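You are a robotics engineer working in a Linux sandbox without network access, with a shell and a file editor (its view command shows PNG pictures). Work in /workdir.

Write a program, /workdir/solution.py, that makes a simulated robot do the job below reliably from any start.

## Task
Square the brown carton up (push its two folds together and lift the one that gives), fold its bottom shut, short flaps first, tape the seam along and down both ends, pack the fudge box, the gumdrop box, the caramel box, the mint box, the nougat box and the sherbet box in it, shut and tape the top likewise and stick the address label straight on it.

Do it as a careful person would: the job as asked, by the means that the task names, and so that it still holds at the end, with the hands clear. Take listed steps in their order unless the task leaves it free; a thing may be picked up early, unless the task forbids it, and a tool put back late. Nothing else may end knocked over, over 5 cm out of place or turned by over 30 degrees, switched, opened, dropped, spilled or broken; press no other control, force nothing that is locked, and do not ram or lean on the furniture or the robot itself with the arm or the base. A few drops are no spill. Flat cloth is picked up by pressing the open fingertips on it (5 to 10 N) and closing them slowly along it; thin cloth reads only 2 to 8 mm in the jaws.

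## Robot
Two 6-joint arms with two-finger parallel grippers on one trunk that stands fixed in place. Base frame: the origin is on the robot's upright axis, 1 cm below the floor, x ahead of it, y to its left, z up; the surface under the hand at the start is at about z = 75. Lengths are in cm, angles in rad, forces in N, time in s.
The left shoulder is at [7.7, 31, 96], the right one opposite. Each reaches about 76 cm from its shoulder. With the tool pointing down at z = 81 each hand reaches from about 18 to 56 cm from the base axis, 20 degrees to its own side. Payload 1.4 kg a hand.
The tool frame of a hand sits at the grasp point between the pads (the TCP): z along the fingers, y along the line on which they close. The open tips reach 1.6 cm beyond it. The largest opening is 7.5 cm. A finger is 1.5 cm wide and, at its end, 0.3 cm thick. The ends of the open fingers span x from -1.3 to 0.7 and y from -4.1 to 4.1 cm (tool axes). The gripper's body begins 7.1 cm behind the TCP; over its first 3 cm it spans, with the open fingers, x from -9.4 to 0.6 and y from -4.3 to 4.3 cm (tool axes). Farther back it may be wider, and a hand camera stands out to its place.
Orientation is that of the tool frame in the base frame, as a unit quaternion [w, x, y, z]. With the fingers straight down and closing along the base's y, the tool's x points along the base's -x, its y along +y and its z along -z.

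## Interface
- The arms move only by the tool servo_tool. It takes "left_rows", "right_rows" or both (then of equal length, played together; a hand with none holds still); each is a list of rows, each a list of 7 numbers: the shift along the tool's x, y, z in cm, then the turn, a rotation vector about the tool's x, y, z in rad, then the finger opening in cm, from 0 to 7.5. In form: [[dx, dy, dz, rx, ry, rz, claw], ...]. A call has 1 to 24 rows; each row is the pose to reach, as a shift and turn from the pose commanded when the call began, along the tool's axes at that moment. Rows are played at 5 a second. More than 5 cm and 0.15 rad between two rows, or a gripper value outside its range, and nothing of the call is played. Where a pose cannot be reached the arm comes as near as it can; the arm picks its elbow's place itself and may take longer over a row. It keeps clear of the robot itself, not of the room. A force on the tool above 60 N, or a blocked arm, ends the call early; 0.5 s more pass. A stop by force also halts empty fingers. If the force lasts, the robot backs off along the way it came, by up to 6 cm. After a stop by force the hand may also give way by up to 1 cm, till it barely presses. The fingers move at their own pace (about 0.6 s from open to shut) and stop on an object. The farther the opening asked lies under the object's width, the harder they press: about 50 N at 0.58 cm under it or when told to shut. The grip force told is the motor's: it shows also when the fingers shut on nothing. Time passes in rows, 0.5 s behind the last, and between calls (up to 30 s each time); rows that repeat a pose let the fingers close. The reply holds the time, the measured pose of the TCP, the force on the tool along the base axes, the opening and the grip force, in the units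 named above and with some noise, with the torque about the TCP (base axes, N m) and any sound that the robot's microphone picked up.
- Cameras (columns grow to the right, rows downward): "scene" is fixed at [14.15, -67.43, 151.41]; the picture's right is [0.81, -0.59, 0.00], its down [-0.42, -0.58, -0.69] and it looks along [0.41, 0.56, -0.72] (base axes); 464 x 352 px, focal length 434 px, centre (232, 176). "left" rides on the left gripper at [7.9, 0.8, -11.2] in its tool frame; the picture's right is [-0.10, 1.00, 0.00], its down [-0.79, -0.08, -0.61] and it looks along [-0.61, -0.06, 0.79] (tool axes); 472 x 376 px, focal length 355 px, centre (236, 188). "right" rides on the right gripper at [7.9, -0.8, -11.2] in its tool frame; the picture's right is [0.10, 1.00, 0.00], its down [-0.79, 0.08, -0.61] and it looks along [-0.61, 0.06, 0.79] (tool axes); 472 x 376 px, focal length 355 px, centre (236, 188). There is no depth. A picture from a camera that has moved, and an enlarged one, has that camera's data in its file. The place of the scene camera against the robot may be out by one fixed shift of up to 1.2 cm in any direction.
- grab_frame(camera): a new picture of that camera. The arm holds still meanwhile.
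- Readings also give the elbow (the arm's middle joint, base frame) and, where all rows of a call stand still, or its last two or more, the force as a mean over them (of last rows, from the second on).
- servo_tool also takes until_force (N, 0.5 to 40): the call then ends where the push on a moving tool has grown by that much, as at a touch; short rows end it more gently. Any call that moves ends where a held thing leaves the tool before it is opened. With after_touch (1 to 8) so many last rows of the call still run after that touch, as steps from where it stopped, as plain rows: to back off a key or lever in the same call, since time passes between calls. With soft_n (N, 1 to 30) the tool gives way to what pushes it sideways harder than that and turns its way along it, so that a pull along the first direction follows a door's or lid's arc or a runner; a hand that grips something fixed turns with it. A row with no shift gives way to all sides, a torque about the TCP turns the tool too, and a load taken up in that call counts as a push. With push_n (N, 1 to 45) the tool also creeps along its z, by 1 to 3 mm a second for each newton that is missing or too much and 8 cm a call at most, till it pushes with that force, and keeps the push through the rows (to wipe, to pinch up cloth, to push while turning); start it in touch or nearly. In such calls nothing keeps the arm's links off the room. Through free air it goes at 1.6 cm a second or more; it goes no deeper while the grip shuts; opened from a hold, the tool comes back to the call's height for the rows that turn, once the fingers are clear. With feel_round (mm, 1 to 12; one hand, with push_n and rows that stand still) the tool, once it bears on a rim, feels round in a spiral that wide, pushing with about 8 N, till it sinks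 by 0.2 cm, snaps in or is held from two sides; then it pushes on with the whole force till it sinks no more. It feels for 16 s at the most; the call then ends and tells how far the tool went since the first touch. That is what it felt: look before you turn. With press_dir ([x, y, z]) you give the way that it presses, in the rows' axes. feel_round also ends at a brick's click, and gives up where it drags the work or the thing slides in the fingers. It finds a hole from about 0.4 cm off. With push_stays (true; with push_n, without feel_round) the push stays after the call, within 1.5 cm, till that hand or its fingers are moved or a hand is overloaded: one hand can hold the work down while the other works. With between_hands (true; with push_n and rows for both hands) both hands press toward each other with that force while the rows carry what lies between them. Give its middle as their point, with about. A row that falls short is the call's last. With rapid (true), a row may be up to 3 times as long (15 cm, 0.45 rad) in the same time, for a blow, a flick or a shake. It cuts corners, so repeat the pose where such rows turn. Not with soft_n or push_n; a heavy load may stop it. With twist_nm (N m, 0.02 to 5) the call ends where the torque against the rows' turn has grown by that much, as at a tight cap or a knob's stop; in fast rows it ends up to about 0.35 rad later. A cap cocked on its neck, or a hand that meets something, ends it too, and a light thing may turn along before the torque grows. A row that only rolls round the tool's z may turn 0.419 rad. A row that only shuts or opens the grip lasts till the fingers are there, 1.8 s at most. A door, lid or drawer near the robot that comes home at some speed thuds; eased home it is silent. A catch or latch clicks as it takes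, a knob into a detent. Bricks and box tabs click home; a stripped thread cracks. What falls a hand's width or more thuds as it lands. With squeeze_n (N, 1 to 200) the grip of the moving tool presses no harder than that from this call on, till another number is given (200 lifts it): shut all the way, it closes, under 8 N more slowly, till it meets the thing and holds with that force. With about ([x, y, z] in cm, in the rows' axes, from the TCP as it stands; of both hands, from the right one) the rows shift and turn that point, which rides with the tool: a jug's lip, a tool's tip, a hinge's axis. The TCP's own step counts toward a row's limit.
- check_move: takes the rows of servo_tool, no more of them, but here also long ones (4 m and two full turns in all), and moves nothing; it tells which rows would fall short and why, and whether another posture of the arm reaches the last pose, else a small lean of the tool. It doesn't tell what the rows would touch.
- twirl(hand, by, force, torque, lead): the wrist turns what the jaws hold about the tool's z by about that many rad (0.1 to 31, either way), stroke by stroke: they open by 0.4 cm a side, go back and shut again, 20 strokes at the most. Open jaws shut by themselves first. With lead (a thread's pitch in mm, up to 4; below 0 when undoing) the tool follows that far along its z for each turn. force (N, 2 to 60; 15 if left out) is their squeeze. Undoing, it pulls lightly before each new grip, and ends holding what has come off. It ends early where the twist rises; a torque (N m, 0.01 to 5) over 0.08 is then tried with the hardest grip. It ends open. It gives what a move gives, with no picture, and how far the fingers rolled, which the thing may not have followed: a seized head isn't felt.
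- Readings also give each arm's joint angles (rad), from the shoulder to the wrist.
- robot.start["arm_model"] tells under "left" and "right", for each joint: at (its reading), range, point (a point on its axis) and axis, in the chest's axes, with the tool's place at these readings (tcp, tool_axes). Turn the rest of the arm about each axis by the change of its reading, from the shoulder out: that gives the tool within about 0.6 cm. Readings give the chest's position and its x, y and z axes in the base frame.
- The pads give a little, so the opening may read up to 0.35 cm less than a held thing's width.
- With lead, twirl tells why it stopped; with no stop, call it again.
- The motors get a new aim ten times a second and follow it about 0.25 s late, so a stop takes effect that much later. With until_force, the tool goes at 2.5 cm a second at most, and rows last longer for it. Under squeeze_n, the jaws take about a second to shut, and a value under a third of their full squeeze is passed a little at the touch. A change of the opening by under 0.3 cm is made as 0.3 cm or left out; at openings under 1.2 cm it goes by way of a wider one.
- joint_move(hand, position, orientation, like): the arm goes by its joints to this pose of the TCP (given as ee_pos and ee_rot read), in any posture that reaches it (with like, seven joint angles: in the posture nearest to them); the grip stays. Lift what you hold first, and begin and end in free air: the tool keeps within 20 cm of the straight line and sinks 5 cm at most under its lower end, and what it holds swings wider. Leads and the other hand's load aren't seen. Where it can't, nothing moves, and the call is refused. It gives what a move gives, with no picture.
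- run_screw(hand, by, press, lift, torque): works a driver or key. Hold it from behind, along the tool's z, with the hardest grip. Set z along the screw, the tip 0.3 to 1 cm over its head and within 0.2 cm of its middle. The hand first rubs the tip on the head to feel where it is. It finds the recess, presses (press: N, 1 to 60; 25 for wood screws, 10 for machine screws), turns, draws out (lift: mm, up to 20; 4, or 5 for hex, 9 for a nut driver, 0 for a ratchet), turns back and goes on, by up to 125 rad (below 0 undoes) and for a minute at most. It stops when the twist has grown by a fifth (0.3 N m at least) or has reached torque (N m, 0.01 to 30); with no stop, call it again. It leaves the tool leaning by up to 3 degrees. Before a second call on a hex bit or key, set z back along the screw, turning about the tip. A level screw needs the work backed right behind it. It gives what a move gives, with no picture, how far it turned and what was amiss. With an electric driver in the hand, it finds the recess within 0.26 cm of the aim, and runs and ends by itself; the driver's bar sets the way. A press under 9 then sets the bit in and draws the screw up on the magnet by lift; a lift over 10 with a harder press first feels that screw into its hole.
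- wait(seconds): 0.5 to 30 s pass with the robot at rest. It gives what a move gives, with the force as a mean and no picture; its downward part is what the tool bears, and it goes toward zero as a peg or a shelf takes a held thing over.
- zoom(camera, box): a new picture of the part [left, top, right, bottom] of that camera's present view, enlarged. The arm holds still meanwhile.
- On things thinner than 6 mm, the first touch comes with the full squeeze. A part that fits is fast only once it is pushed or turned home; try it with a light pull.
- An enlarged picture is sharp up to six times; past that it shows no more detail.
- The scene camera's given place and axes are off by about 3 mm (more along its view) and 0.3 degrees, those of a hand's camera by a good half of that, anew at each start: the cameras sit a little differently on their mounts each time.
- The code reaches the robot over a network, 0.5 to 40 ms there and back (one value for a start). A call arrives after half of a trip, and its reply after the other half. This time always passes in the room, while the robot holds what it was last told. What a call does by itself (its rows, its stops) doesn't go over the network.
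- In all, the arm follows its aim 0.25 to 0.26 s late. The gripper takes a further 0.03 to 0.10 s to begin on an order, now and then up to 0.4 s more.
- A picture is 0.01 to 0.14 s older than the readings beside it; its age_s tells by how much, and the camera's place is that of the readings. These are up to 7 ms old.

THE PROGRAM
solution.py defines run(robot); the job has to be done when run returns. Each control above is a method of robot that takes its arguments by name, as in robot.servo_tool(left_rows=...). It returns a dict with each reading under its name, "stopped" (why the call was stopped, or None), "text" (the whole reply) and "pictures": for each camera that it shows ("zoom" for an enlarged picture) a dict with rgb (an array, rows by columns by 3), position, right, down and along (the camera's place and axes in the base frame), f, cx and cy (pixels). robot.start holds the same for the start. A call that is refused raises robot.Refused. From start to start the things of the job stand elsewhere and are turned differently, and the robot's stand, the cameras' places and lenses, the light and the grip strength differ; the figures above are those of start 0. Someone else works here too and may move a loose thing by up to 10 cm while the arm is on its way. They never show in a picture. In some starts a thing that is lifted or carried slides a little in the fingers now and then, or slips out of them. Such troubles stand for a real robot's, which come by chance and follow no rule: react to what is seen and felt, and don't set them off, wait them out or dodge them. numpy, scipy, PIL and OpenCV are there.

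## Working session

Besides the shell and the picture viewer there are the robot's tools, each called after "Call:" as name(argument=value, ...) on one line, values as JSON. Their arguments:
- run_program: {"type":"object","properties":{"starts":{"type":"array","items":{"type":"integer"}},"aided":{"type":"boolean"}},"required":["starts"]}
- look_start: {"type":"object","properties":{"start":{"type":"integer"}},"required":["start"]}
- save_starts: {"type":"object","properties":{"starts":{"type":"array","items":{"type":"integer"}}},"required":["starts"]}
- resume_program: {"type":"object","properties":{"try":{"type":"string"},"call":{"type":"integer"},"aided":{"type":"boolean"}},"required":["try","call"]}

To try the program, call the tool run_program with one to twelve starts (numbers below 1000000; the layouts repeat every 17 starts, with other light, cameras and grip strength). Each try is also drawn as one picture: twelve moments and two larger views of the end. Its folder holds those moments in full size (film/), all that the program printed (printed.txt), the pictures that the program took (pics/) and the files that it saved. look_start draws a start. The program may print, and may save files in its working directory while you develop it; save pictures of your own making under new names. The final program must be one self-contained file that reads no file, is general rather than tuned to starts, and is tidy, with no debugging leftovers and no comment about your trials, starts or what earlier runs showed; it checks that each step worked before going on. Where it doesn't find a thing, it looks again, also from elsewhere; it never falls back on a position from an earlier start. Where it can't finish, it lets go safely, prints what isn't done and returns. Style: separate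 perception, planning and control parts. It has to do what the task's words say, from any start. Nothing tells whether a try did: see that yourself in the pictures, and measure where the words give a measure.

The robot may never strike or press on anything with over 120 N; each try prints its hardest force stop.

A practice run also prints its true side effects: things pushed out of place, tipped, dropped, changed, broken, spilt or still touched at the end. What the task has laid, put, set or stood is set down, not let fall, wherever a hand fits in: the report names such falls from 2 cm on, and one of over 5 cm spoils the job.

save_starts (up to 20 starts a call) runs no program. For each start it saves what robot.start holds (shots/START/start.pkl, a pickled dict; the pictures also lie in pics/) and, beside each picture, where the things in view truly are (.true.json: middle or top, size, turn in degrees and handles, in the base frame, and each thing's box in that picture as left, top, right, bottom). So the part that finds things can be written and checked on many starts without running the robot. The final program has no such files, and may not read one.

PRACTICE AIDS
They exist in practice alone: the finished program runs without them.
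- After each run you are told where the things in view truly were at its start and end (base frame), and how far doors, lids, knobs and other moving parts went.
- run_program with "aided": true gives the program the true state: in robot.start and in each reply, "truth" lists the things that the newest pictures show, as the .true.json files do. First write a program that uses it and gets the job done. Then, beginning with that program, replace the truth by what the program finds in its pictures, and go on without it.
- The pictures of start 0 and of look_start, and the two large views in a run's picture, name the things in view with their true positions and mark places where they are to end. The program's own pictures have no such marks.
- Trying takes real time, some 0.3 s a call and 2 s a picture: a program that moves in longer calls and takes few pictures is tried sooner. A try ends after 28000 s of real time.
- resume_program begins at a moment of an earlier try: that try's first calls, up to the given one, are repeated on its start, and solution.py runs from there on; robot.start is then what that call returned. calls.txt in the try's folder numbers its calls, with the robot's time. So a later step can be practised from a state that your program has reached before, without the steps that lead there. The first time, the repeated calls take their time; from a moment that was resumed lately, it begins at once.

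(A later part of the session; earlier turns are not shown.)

```bash
cd /workdir && wc -l src/* && grep -n "BARE_EDGE\|slippery" src/*
```

```text
   151 src/a_geometry.py
   111 src/b_arm.py
   219 src/c_things.py
   230 src/d_vision.py
   100 src/d_w_calib.py
   223 src/e_find.py
   168 src/f_planning.py
   415 src/g_plans.py
   164 src/h_control.py
   206 src/i_eyes.py
   766 src/j_job.py
   154 src/z_dev.py
  2907 total
src/b_arm.py:14:BARE_EDGE = np.array([0.7, 0, 1.6])      # of the shut fingertip; the pads show there, so it grips
src/f_planning.py:153:def plan_touch(arm, frames, rooms, force, slippery=False):
src/f_planning.py:156:    A slippery touch avoids the tip's edge on the camera's side, where the pads lie bare.
src/f_planning.py:159:    bare = slippery * np.maximum(edge, 0)
src/g_plans.py:206:    return plan_touch(arm, frames, rooms, -SIDE[hand] * ROLLING_SQUEEZE * X, slippery=True)
src/g_plans.py:298:    paths = np.stack([pose(stop, axes) @ pose(-BARE_EDGE) for stop in (first + 3 * UP, first, last, last + 3 * UP)], 2).reshape(-1, 4, 4, 4)
src/g_plans.py:337:                      @ pose(-BARE_EDGE) for angle, out in stations], 1)
src/g_plans.py:411:            pin, = plan_touch(arms['left'], [goals.face[best] @ shift(LABEL_PIN)], room, -8 * UP, slippery=True)
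src/j_job.py:718:        tool = plan_touch(hands.arm['left'], corners, self.room(), -self.RUB * UP, slippery=True)[0]
```

```bash
cd /workdir && cat src/a_geometry.py src/b_arm.py
```

```text
"""Erect a carton, tape its bottom, pack six boxes, tape its top and label it.

Parts: geometry, models (arms and things), perception, planning, control, and the job's steps.
Lengths are in cm and forces in N. Joint angles are in rad, all other angles in degrees.
"""
import contextlib
import itertools
from dataclasses import dataclass, field, replace

import cv2
import numpy as np
from scipy.spatial.distance import cdist
from scipy.spatial.transform import Rotation

# =============================================================================================
# Geometry. Poses are 4x4 matrices; most helpers also take stacks of their arguments.
# =============================================================================================

X, Y, UP = np.eye(3)


def sin(degrees):
    return np.sin(np.radians(degrees))


def cos(degrees):
    return np.cos(np.radians(degrees))


def bearing(vector):
    return np.degrees(np.arctan2(vector[1], vector[0]))


def wrap(degrees, period=360):
    return (degrees + period / 2) % period - period / 2


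def norm(vector):
    return np.linalg.norm(vector, axis=-1)


def unit(vector):
    vector = np.asarray(vector, float)
    return vector / np.maximum(norm(vector), 1e-9)[..., None]


def spin(axis, radians):
    """Rotation about the coordinate axis 0, 1 or 2."""
    i, j = (axis + 1) % 3, (axis + 2) % 3
    c, s = np.cos(radians), np.sin(radians)
    matrix = np.zeros(np.shape(radians) + (3, 3))
    matrix[..., axis, axis] = 1
    matrix[..., i, i], matrix[..., i, j], matrix[..., j, i], matrix[..., j, j] = c, -s, s, c
    return matrix


def pose(place=(0, 0, 0), axes=np.eye(3)):
    place = np.asarray(place, float)
    matrix = np.zeros(np.broadcast_shapes(place.shape[:-1], axes.shape[:-2]) + (4, 4))
    matrix[..., :3, :3], matrix[..., :3, 3], matrix[..., 3, 3] = axes, place, 1
    return matrix


def vec(x, y, z):
    return np.stack(np.broadcast_arrays(x, y, z), -1).astype(float)


def shift(x=0, y=0, z=0):
    return pose(vec(x, y, z))


def rot_x(degrees):
    return pose(axes=spin(0, np.radians(degrees)))


def rot_y(degrees):
    return pose(axes=spin(1, np.radians(degrees)))


def rot_z(degrees):
    return pose(axes=spin(2, np.radians(degrees)))


def twist(values):
    """Pose from a shift and a rotation vector."""
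    return pose(values[:3], Rotation.from_rotvec(values[3:], degrees=True).as_matrix())


def place_of(matrix):
    return matrix[..., :3, 3]


def inverse(matrix):
    axes = np.swapaxes(matrix[..., :3, :3], -1, -2)
    return pose(-(axes @ matrix[..., :3, 3:])[..., 0], axes)


def apply(matrix, points):
    """One point, or rows of points, taken from the pose's frame into its parent's."""
    points = np.asarray(points, float)
    if points.ndim == 1:
        return matrix[..., :3, :3] @ points + place_of(matrix)
    return points @ np.swapaxes(matrix[..., :3, :3], -1, -2) + matrix[..., None, :3, 3]


def turn_between(first, second):
    return Rotation.from_matrix(first[:3, :3].T @ second[:3, :3]).as_rotvec()


def blend(first, second, part):
    axes = first[:3, :3] @ Rotation.from_rotvec(part * turn_between(first, second)).as_matrix()
    return pose(place_of(first) + part * (place_of(second) - place_of(first)), axes)


def grid(*values):
    """Every combination of the values, as one flat array for each."""
    return [axis.ravel() for axis in np.meshgrid(*values, indexing='ij')]


CORNERS = np.array(list(itertools.product((-1., 1.), repeat=3)))
FACES = [[0, 1, 3, 2], [4, 6, 7, 5], [0, 4, 5, 1], [2, 3, 7, 6], [1, 5, 7, 3]]


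@dataclass
class Block:
    """A cuboid: the pose of its middle and half its size."""
    frame: np.ndarray
    half: np.ndarray

    def corners(self):
        return apply(self.frame, CORNERS * np.asarray(self.half)[..., None, :])

    def faces(self):
        """The four sides and the top."""
        return self.corners()[..., FACES, :]

    def distance(self, points):
        local = self.frame[:3, :3].T @ (np.reshape(points, (-1, 3)) - place_of(self.frame)).T
        beyond = np.abs(local) - np.reshape(self.half, (3, 1))
        outside = np.sqrt(np.square(np.maximum(beyond, 0)).sum(0))
        return (outside + np.minimum(beyond.max(0), 0)).reshape(np.shape(points)[:-1])


class Trouble(Exception):
    """A step did not turn out as it should."""


class NoWay(Trouble):
    """A step could not be planned."""


# =============================================================================================
# Model of the arms
# =============================================================================================

HANDS = ('left', 'right')
OTHER = {'left': 'right', 'right': 'left'}
SIDE = {'left': -1, 'right': 1}
JOINT_RANGE = np.array([[-2.58, -1.535, 0.035, -1.535, -1.535, -2.059],
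                        [2.58, 2.059, 3.054, 1.535, 1.535, 2.059]])
STIFFNESS = np.array([8000, 8000, 8000, 1000, 1000, 1000.])     # N cm per rad
UPPER_ARM, FOREARM, WRIST_LINK, ELBOW_SET = 26.4, 25.22, 7.4, 0.24
WRIST_TO_TOOL = np.array([4.4, 0, 16.62])
FINGERTIP = np.array([-0.3, 0, 1.6])
BARE_EDGE = np.array([0.7, 0, 1.6])      # of the shut fingertip; the pads show there, so it grips
OPEN = 7.5
ASIDE = {hand: np.array([-1.1 * SIDE[hand], -0.4, 1.8, 1.1, 0, 0]) for hand in HANDS}
REST = {hand: np.array([-2.05 * SIDE[hand], -0.5, 1.95, 1.1, 0, 0]) for hand in HANDS}
PEDESTAL = Block(shift(2, 0, 85), np.array([15.3, 50, 4]))
TRUNK = Block(shift(-5.5, 0, 135), np.array([4, 4, 45]))

# Balls (x, y, z, radius) in the tool frame that cover the hand and one shut finger.
HAND_BALLS = np.array([[-4.4, 0, -14.5, 3.3], [-4.4, 0, -11.5, 3.3], [-7, 2.6, -8.8, 2.6],
                       [-7, -2.6, -8.8, 2.6], [-1.8, 2.6, -8.8, 2.6], [-1.8, -2.6, -8.8, 2.6],
                       *([out, 0, -12.2, 1.4] for out in (0.5, 2, 3.5, 5, 6.5)), [8.3, 0, -11.7, 2.2]])
FINGER_BALLS = np.array([[-4.5, 1, -5.3, 2], [-1.7, 1, -4, 2], [-1, 0.8, -2, 1.5],
                         [-0.5, 0.5, -0.3, 1], [-0.3, 0.3, 1, 0.7]])
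LINK_RADIUS = 3.8


def joint_margin(joints):
    return np.minimum(joints - JOINT_RANGE[0], JOINT_RANGE[1] - joints).min(-1)


def fingertip_at(point, attitude):
    """Tool pose that has the fingertip at the point."""
    return pose(point, attitude[..., :3, :3]) @ pose(-FINGERTIP)


def hand_camera(hand):
    """The camera's pose in the tool frame."""
    along, right = unit([-0.61, 0.06 * SIDE[hand], 0.79]), unit([0.1 * SIDE[hand], 1, 0])
    right = unit(right - along * (along @ right))
    return pose([7.9, -0.8 * SIDE[hand], -11.2], np.c_[right, np.cross(along, right), along])


class Arm:
    """Kinematics of one arm, given the errors of its mount and of its joint readings."""

    def __init__(self, hand, mount_error=np.zeros(6), joint_error=np.zeros(6)):
        self.base = shift(6, -30 * SIDE[hand], 96) @ twist(mount_error)
        self.joint_error = np.radians(joint_error)

    def chain(self, joints):
        """Tool pose, and the points shoulder, elbow, wrist, hand root and wrist motor."""
        q = np.moveaxis(joints + self.joint_error, -1, 0)
        swing = self.base[:3, :3] @ spin(2, q[0])
        shoulder = place_of(self.base) + 2 * swing[..., 0]
        elbow = shoulder + UPPER_ARM * (swing @ spin(1, q[1]))[..., 2]
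        wrist = elbow + FOREARM * (swing @ spin(1, q[1] + q[2] - ELBOW_SET))[..., 2]
        link = swing @ spin(1, q[1] + q[2] + q[3])
        root = wrist + WRIST_LINK * link[..., 2]
        axes = link @ spin(0, q[4]) @ spin(2, q[5])
        return pose(root + axes @ WRIST_TO_TOOL, axes), (shoulder, elbow, wrist, root, root - 6.5 * link[..., 0])

    def tool(self, joints):
        return self.chain(joints)[0]

    def solve(self, tool):
        """Joint readings for a tool pose, and the margin to their limits (below 0: out of reach)."""
        local = inverse(self.base) @ tool
        root = apply(local, -WRIST_TO_TOOL)
        swing = np.arctan2(root[..., 1], root[..., 0])
        axes = spin(2, -swing) @ local[..., :3, :3]
        pitch = np.arctan2(axes[..., 0, 2], axes[..., 2, 2]) % (2 * np.pi)
        out = norm(root[..., :2]) - 2 - WRIST_LINK * np.sin(pitch)
        up = root[..., 2] - WRIST_LINK * np.cos(pitch)
        span = np.hypot(out, up)
        bend = np.arccos(np.clip((span ** 2 - UPPER_ARM ** 2 - FOREARM ** 2) / (2 * UPPER_ARM * FOREARM), -1, 1))
        lean = np.arctan2(out, up) - np.arctan2(FOREARM * np.sin(bend), UPPER_ARM + FOREARM * np.cos(bend))
        joints = np.stack([swing, lean, bend + ELBOW_SET, pitch - lean - bend - ELBOW_SET,
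                           -np.arcsin(np.clip(axes[..., 1, 2], -1, 1)),
                           np.arctan2(axes[..., 1, 0], axes[..., 1, 1])], -1) - self.joint_error
        return joints, np.minimum(joint_margin(joints), (UPPER_ARM + FOREARM - span) / 10)

    def balls(self, joints, gap, load=None):
        """Middles and radii of balls that cover the load, arm and hand; the fingertips come last."""
        tool, (shoulder, elbow, wrist, root, motor) = self.chain(joints)
        parts = np.linspace(0.2, 1, 5)
        links = np.stack([shoulder + part * (elbow - shoulder) for part in parts[1:]]
                         + [elbow + part * (wrist - elbow) for part in parts] + [root, motor], -2)
        finger = FINGER_BALLS + [0, gap / 2, 0, 0]
        fingers = np.stack([finger, finger * [1, -1, 1, 1]], 1).reshape(-1, 4)
        local = np.vstack(([] if load is None else [load]) + [HAND_BALLS, fingers])
        return (np.concatenate([links, apply(tool, local[:, :3])], -2),
                np.r_[np.full(links.shape[-2] - 2, LINK_RADIUS), 3.4, 3.4, local[:, 3]])

    def swept(self, tools, gap=0., load=None):
        """The balls of all these tool poses together."""
        middles, radii = self.balls(self.solve(np.reshape(tools, (-1, 4, 4)))[0], gap, load)
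        return middles.reshape(-1, 3), np.tile(radii, len(middles))

    def straining(self, tool, *forces):
        """The joint angles to aim at so that the soft arm, stopped at `tool`, exerts each (force, tool point)."""
        joints = self.solve(tool)[0]
        changes = (self.tool(joints[..., None, :] + 1e-5 * np.eye(6)) - self.tool(joints)[..., None, :, :]) / 1e-5
        return joints + sum(apply(changes, point) @ force for force, point in forces) / STIFFNESS

    def exerting(self, tool, *forces):
        return self.tool(self.straining(tool, *forces))
```

```bash
cd /workdir && cat src/c_things.py src/f_planning.py
```

```text
# =============================================================================================
# Models of the things
# =============================================================================================

CARD = 0.3          # thickness of the carton's card
FLAPS = 'NRFL'      # near, right, far and left, as the robot sees them; N and F are the long ones


def sprung_back(angle):
    """Where a flap comes to rest after it has been held at the angle for some seconds."""
    return 0.64 * (angle - 9 * np.sign(angle))


def rectangle(length, width):
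    return CORNERS[FACES[-1]] * [length / 2, width / 2, 0]


@dataclass(frozen=True)
class Thing:
    """Something on the table. While it is being looked for, its fields may be arrays of guesses."""
    x: float
    y: float
    table: float
    yaw: float
    scale: float = 1.

    frame = property(lambda self: shift(self.x, self.y, self.table) @ rot_z(self.yaw))
    place = property(lambda self: vec(self.x, self.y, self.table))

    def point(self, along, across, up):
        return self.place + (self.frame[..., :3, :3] @ vec(along, across, up)[..., None])[..., 0]

    def way(self, along, across, up):
        return self.point(along, across, up) - self.place

    def moved_to(self, frame):
        return replace(self, x=frame[0, 3], y=frame[1, 3], yaw=bearing(frame[:3, 0]))

    def is_near(self, other, distance, angle):
        return norm(self.place - other.place) < distance and abs(self.yaw - other.yaw) < angle

    def patch(self, along, across, step=3.):
        """Points just over the table that cover a rectangle, given by its limits in this thing's frame."""
        spans = [np.linspace(*limits, int(np.ptp(limits) / step) + 2) for limits in (along, across)]
        return apply(self.frame, vec(*grid(*spans), 1.5))


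@dataclass(frozen=True)
class Carton(Thing):
    """The carton. Its frame is on the table under its middle, x along its length to the right.

    The flap angles are those of the end that is worked on, from 0 (open) to 90 (shut). That end is
    on top, or faces the robot while the carton is lying.
    """
    corner: float = 2.          # angle between the walls: 0 flat, 90 square
    N: float = 0.
    R: float = 0.
    F: float = 0.
    L: float = 0.
    lying: bool = True
    other_end_shut: bool = False
    contents: tuple = ()        # boxes, in the carton's frame

    length = property(lambda self: 24.0 * self.scale)       # inside measures
    width = property(lambda self: 17.0 * self.scale)
    wall = property(lambda self: 10.1 * self.scale)
    flap = property(lambda self: self.width / 2)
    rim = property(lambda self: self.wall + (CARD / 2 if self.other_end_shut else self.flap))
    top = property(lambda self: self.rim + CARD / 2)        # of the shut long flaps
    end = property(lambda self: self.length / 2 + CARD)     # x of the right wall's outside

    def span(self, name):
        return self.length if name in 'NF' else self.width

    def holds(self, box):
        return (np.abs(apply(inverse(self.frame), box.place))[:2] < (self.length / 2, self.width / 2)).all()

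    def opened_to(self, corner):
        """The lying carton after its walls have swung up, the lowest one staying in place."""
        moved = self.frame @ shift(self.width / 2 * (cos(corner) - cos(self.corner)))
        return replace(self.moved_to(moved), corner=corner)

    def hinge(self, name):
        """Frame in the middle of a flap's crease: x along it, y inward, z along the open flap."""
        tube = self.frame
        if self.lying:
            whole = self.rim + self.flap
            tube = tube @ shift(0, whole / 2, CARD + self.width / 2 * sin(self.corner)) @ rot_x(90)
        if name in 'FL':
            tube = tube @ rot_z(180)
        if name in 'NF':
            middle = shift(-self.width / 2 * cos(self.corner), -self.width / 2 * sin(self.corner), self.rim)
        else:
            middle = shift(self.length / 2, 0, self.rim - CARD) @ rot_z(self.corner)
        return tube @ middle @ shift(y=-CARD / 2)

    def flap_frame(self, name, angle=None):
        return self.hinge(name) @ rot_x(-np.asarray(getattr(self, name) if angle is None else angle))

    def panels(self):
        """Frame, half width and half height of the four walls and then of the four flaps."""
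        heights = [self.rim if name in 'NF' else self.rim - 1.5 * CARD for name in FLAPS]
        walls = [(self.hinge(name) @ shift(z=-height / 2), self.span(name) / 2, height / 2)
                 for name, height in zip(FLAPS, heights)]
        return walls + [(self.flap_frame(name) @ shift(z=self.flap / 2), self.span(name) / 2 - CARD, self.flap / 2)
                        for name in FLAPS]

    def faces(self):
        outsides = [apply(frame, vec(wide, CARD / 2, high)[..., None, :] * CORNERS[FACES[2]])
                    for frame, wide, high in self.panels()]
        if self.other_end_shut and not self.lying:
            outsides.append(apply(self.frame, rectangle(self.length, self.width)))
        return np.stack(np.broadcast_arrays(*outsides), -3)

    def blocks(self, without=''):
        card = [Block(frame, vec(wide, CARD / 2, high))
                for name, (frame, wide, high) in zip('....' + FLAPS, self.panels()) if name not in without]
        return card + [Block(self.frame @ box.middle, box.size / 2) for box in self.contents]


@dataclass(frozen=True)
class Box(Thing):
    """A box of sweets, with x along its longer side on the table."""
    shape: tuple = (7.5, 5., 3.)

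    size = property(lambda self: np.multiply.outer(self.scale, self.shape))
    middle = property(lambda self: self.frame @ shift(z=self.size[..., 2] / 2))

    def blocks(self):
        return [Block(self.middle, self.size / 2)]

    def faces(self):
        return self.blocks()[0].faces()


RED = -7
# In the order of packing: the usual size, the hue of the box and that of the band on it.
BOXES = {'fudge': ((8.0, 5.2, 3.4), 55, -55), 'gumdrop': ((7.8, 5.0, 2.8), RED, -88),
         'caramel': ((7.5, 5.0, 3.25), -51, -127), 'mint': ((7.05, 4.55, 2.2), -128, RED),
         'nougat': ((8.0, 4.45, 2.8), 128, RED), 'sherbet': ((7.25, 4.8, 3.0), -85, -85)}
PLAINEST_FIRST = ('fudge', 'nougat', 'sherbet', 'caramel', 'mint', 'gumdrop')   # whose hue is on no other box


@dataclass(frozen=True)
class Gun(Thing):
    """The tape gun on its side. Its own frame is at the handle's end, in the middle of the tape's width."""
    HALF_WIDTH = 2.9
    ROLLER, ROLLER_RADIUS = np.array([29.45, -3.3, 0]), 1.25
    ROLL = np.array([19.2, 2.5, 0])
    WEIGHT, WEIGHT_AT = 4.3, np.array([18.5, 1, 0])
    BALLS = np.array([[1, 0, 0, 1.7], [4, 0, 0, 1.7], [7, 0, 0, 1.7], [21.6, 2.5, 0, 3.4], [16.8, 2.5, 0, 3.4],
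                      [19.2, 4.9, 0, 3.4], [19.2, 0, 0, 3.4], [25, -1.5, 0, 3], [28.6, -2, 0, 2.7]])

    own_frame = property(lambda self: self.frame @ shift(z=self.HALF_WIDTH))

    def blocks(self):
        return [Block(self.own_frame @ shift(6.2, 0, -0.7), vec(6.2, 1.1, 1.9)),
                Block(self.own_frame @ shift(19.2, 2.3), vec(5.3, 5.5, 2.9)),
                Block(self.own_frame @ shift(27.5, -1.5), vec(3.2, 3.1, 2.9))]

    def faces(self):
        """The red parts: the handle and the hub of the roll."""
        hub = self.own_frame[..., None, :, :] @ pose(self.ROLL + 2.5 * UP) @ rot_z(np.arange(0, 180, 30))
        return np.concatenate([self.blocks()[0].faces(), apply(hub, rectangle(7.4, 2))], -3)


@dataclass(frozen=True)
class Label(Thing):
    """The label, with x along it away from the end that overhangs its feeder. That end may be bent up."""
    height: float = 7.5
    bent: float = 0.
    LENGTH, WIDTH = 11.4, 7.6

    face = property(lambda self: self.frame @ shift(z=self.height))

    def blocks(self):
        """The feeder, and the label on it."""
        return [Block(self.frame @ shift(2.6, 0, self.height / 2), vec(5.9, 6, self.height / 2)),
                Block(self.face, vec(self.LENGTH / 2, self.WIDTH / 2, 0.5))]

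    def faces(self):
        halves = self.face @ shift(self.LENGTH / 4), self.face @ rot_y(self.bent) @ shift(-self.LENGTH / 4)
        return apply(np.stack(np.broadcast_arrays(*halves), -3), rectangle(self.LENGTH / 2, self.WIDTH))


@dataclass(frozen=True)
class Board(Thing):
    """The leaning board with the instructions. Its frame is on its front edge, x away from the robot."""

    def blocks(self):
        return [Block(self.frame @ rot_y(28) @ shift(10, 0, 15), vec(10, 26, 15)),
                Block(self.frame @ shift(30, 0, 40), vec(10, 90, 40))]


@dataclass
class Workplace:
    """Where everything was last seen. The table's edges have their x pointing off it."""
    carton: Carton = None
    gun: Gun = None
    label: Label = None
    board: Board = None
    boxes: dict = field(default_factory=dict)
    edges: list = field(default_factory=list)

    table = property(lambda self: self.carton.table)

    def things(self, *without):
        things = [self.carton, self.gun, self.label, self.board, *self.boxes.values()]
        return [thing for thing in things if thing and not any(thing is other for other in without)]

    def inside_edges(self, points):
        return np.min([(edge.place - points) @ edge.way(1, 0, 0) for edge in self.edges], 0)


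def distance_to(things, points):
    return np.min([np.full(points.shape[:-1], 99.)]
                  + [block.distance(points) for thing in things for block in thing.blocks()], 0)


# =============================================================================================
# Planning: postures and routes that keep clear of things
# =============================================================================================

ATTITUDES = pose(axes=Rotation.random(24000, random_state=1).as_matrix())
ATTITUDES = ATTITUDES[ATTITUDES[:, 2, 2] < 0.1]         # the fingers never need to point up


@dataclass(frozen=True)
class Room:
    """What an arm has to keep clear of. Only the fingers may touch what is `grasped`."""
    table: float
    blocks: tuple = ()
    grasped: tuple = ()
    balls: tuple = ()

    def plus(self, blocks=(), grasped=(), spare=0.):
        grown = tuple(Block(block.frame, block.half + spare) for block in blocks)
        return replace(self, blocks=self.blocks + grown, grasped=self.grasped + tuple(grasped))

    def clearances(self, middles, radii):
        """For each ball."""
        distance = np.minimum.reduce([middles[..., 2] - self.table, PEDESTAL.distance(middles) - 1.8, TRUNK.distance(middles)])
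        for block in self.blocks:
            distance = np.minimum(distance, block.distance(middles))
        unfingered = np.s_[..., :-2 * len(FINGER_BALLS)]
        for block in self.grasped:
            distance[unfingered] = np.minimum(distance, block.distance(middles))[unfingered]
        return np.minimum(distance - radii, (self.apart(middles, radii) - 2.5) / 2 if self.balls else np.inf)

    def apart(self, middles, radii):
        """For each ball, how far it is from the other arm."""
        return (cdist(middles.reshape(-1, 3), self.balls[0]) - self.balls[1]).min(-1).reshape(middles.shape[:-1]) - radii


def rate_paths(arm, paths, rooms, gap, touching=2, load=None):
    """Comfort of each path of tool poses: its joint margin, or less where it passes close to a thing.

    `rooms` is one room, or one for each pose. The last `touching` balls of the fingers may touch.
    """
    joints, margins = arm.solve(paths)
    comfort = np.minimum(margins.min(-1), 0.35)
    comfort[np.abs(np.diff(joints, axis=-2, prepend=joints[:, :1])).max((-1, -2)) > 2] = -1
    for index in range(paths.shape[1]):
        room = rooms[index] if isinstance(rooms, list) else rooms
        alive = comfort > 0
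        if not alive.any():
            break
        clearances = room.clearances(*arm.balls(joints[alive, index], gap, load))[:, :-touching or None]
        comfort[alive] = np.minimum(comfort[alive], 0.15 + 0.2 * clearances.min(-1))
    return np.where(comfort > 0, comfort, -np.inf)


def best_of(comfort, what):
    if not np.isfinite(comfort).any():
        raise NoWay(f'there is no way to {what}')
    return int(np.argmax(comfort))


def plan_route(arm, start, goal, room, gap, load):
    """Joint postures from start to goal that keep 3 cm clear, less only near ends that are closer."""
    ends = np.array([start, goal])
    end_places = place_of(arm.tool(ends))
    end_clearances = room.clearances(*arm.balls(ends, gap, load))

    def slack(corners):
        parts = (1 - np.cos(np.linspace(0, np.pi, 22)))[:, None] / 2
        joints = corners[:, :-1, None] + parts * np.diff(corners, axis=1)[:, :, None]
        tool, (shoulder, _, _, root, _) = arm.chain(joints)
        away = norm(place_of(tool)[..., None, :] - end_places)
        wanted = np.minimum(3, (end_clearances - 0.3 + 0.2 * away[..., None]).min(-2))
        wanted = np.minimum(wanted, 1 + 0.2 * away.min(-1, keepdims=True))
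        ahead = ((root - shoulder) * unit(shoulder - place_of(arm.base))).sum(-1) - 6
        return np.minimum((room.clearances(*arm.balls(joints, gap, load)) - wanted).min(-1), ahead).min((1, 2))

    dice = np.random.default_rng(0)
    best = np.linspace(start, goal, 4)
    best_slack = slack(best[None])[0]
    for attempt, spread in enumerate(np.linspace(0.15, 1, 24)):
        if best_slack >= 0:
            break
        if attempt % 3 == 2:
            middles = best[1:3] + dice.normal(0, 0.1, (40, 2, 6))
        else:
            parts = dice.uniform([[0], [0.6]], [[0.4], [1]], (40, 2, 1))
            lift = dice.uniform(0, 1.5 * spread, (40, 1, 1)) * [0, -0.6, -0.4, 0.3, 0, 0]
            middles = start + parts * (goal - start) + lift + dice.normal(0, 0.4 * spread, (40, 2, 6))
        middles = np.clip(middles, JOINT_RANGE[0] + [0.5, 0.6, 0.5, 0.1, 0.1, 0.1], JOINT_RANGE[1] - [0.5, *[0.1] * 5])
        corners = np.concatenate([np.tile(start, (40, 1, 1)), middles, np.tile(goal, (40, 1, 1))], 1)
        slacks = slack(corners)
        index = np.argmax(100 * np.minimum(slacks, 0) - norm(np.diff(corners, axis=1)).sum(1))
        if slacks[index] > best_slack:
            best, best_slack = corners[index], slacks[index]
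    if best_slack < -1:
        raise Trouble('no clear route for the arm')
    return np.vstack([np.linspace(first, second, int(np.abs(second - first).max() / 0.01) + 2)
                      for first, second in zip(best, best[1:])])


def viewpoints(hand, arm, target, distances, room, steepness=45):
    """Postures from which the hand's camera looks past the fingertips at the target."""
    camera = hand_camera(hand)
    sight = ATTITUDES[:, :3, :3] @ camera[:3, :3] @ unit([0, -0.2, 1])
    steep = sight[:, 2] < -sin(steepness)
    ranges = np.random.default_rng(0).uniform(*distances, (steep.sum(), 1))
    tools = pose(target - sight[steep] * ranges, ATTITUDES[steep, :3, :3]) @ pose(-place_of(camera))
    joints, margins = arm.solve(tools)
    joints = joints[(margins > 0.12) & (np.abs(joints[:, 0]) < 1.3) & (joints[:, 1] > -0.3)]
    return joints[room.clearances(*arm.balls(joints, OPEN)).min(-1) > 3.5]


def spread_out(choices, start):
    """One posture from each set, all as unlike as can be, in an order that is short to travel."""
    chosen = [start]
    for joints in choices:
        if len(joints):
            chosen.append(joints[norm((joints[:, None] - chosen) * [1, 1, 1, 1, 1, 0.5]).min(1).argmax()])
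    tour, left = chosen[:1], chosen[1:]
    while left:
        tour.append(left.pop(int(np.argmin(norm(left - tour[-1])))))
    return tour[1:]


def room_of(place, *without):
    return Room(place.table, tuple(block for thing in place.things(*without) for block in thing.blocks()))


def plan_stroke(arm, points, rooms, pointing, gap=0., steadiness=3.):
    """Poses that lead the fingertip through the points, each clear of its room, with little turning."""
    attitudes = ATTITUDES[ATTITUDES[:, :3, 2] @ unit(pointing) > 0.1]
    stages = []
    for point, room in zip(points, rooms):
        joints, margins = arm.solve(fingertip_at(point, attitudes))
        index = np.flatnonzero(margins > 0.04)
        clearance = room.clearances(*arm.balls(joints[index], gap))[:, :-2].min(-1, initial=0.8)
        index, clearance = index[clearance > -0.8], clearance[clearance > -0.8]
        if not len(index):
            raise Trouble('the fingertip cannot get to where it has to push')
        worth = 4 * np.minimum(margins[index], 0.3) + 2 * clearance + 0.7 * attitudes[index, :3, 2] @ unit(pointing)
        best = np.argsort(-worth)[:900]
        stages.append((joints[index[best]], worth[best]))
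    total, steps = stages[0][1], []
    for (before, _), (after, worth) in zip(stages, stages[1:]):
        options = total[:, None] - steadiness * cdist(before, after, 'sqeuclidean')
        total = options.max(0) + worth
        steps.append(options.argmax(0))
    picks = [total.argmax()]
    for step in steps[::-1]:
        picks.append(step[picks[-1]])
    return arm.tool(np.array([joints[pick] for (joints, _), pick in zip(stages, picks[::-1])]))


def plan_touch(arm, frames, rooms, force, slippery=False):
    """Poses in which a shut fingertip, unturned, can exert the force at the origin of each of the upright frames.

    A slippery touch avoids the tip's edge on the camera's side, where the pads lie bare.
    """
    edge, back, facing = (unit(force) @ ATTITUDES[:, :3, :3]).T
    bare = slippery * np.maximum(edge, 0)
    usable = (facing > 0.4) & (bare < 0.05 + 0.4 * np.abs(back))
    paths = np.array(frames) @ fingertip_at(np.zeros(3), ATTITUDES[usable])[:, None]
    comfort = rate_paths(arm, paths, rooms, 0, 4)
    alive = np.isfinite(comfort)
    strain = joint_margin(arm.straining(paths[alive], (frames[0][:3, :3] @ force, FINGERTIP))).min(1) + 0.05
    comfort[alive] = np.where(strain > 0, np.minimum(comfort[alive], strain), -np.inf)
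    return paths[best_of(comfort + (0.4 * facing - 0.6 * bare)[usable], 'put a fingertip there')]
```

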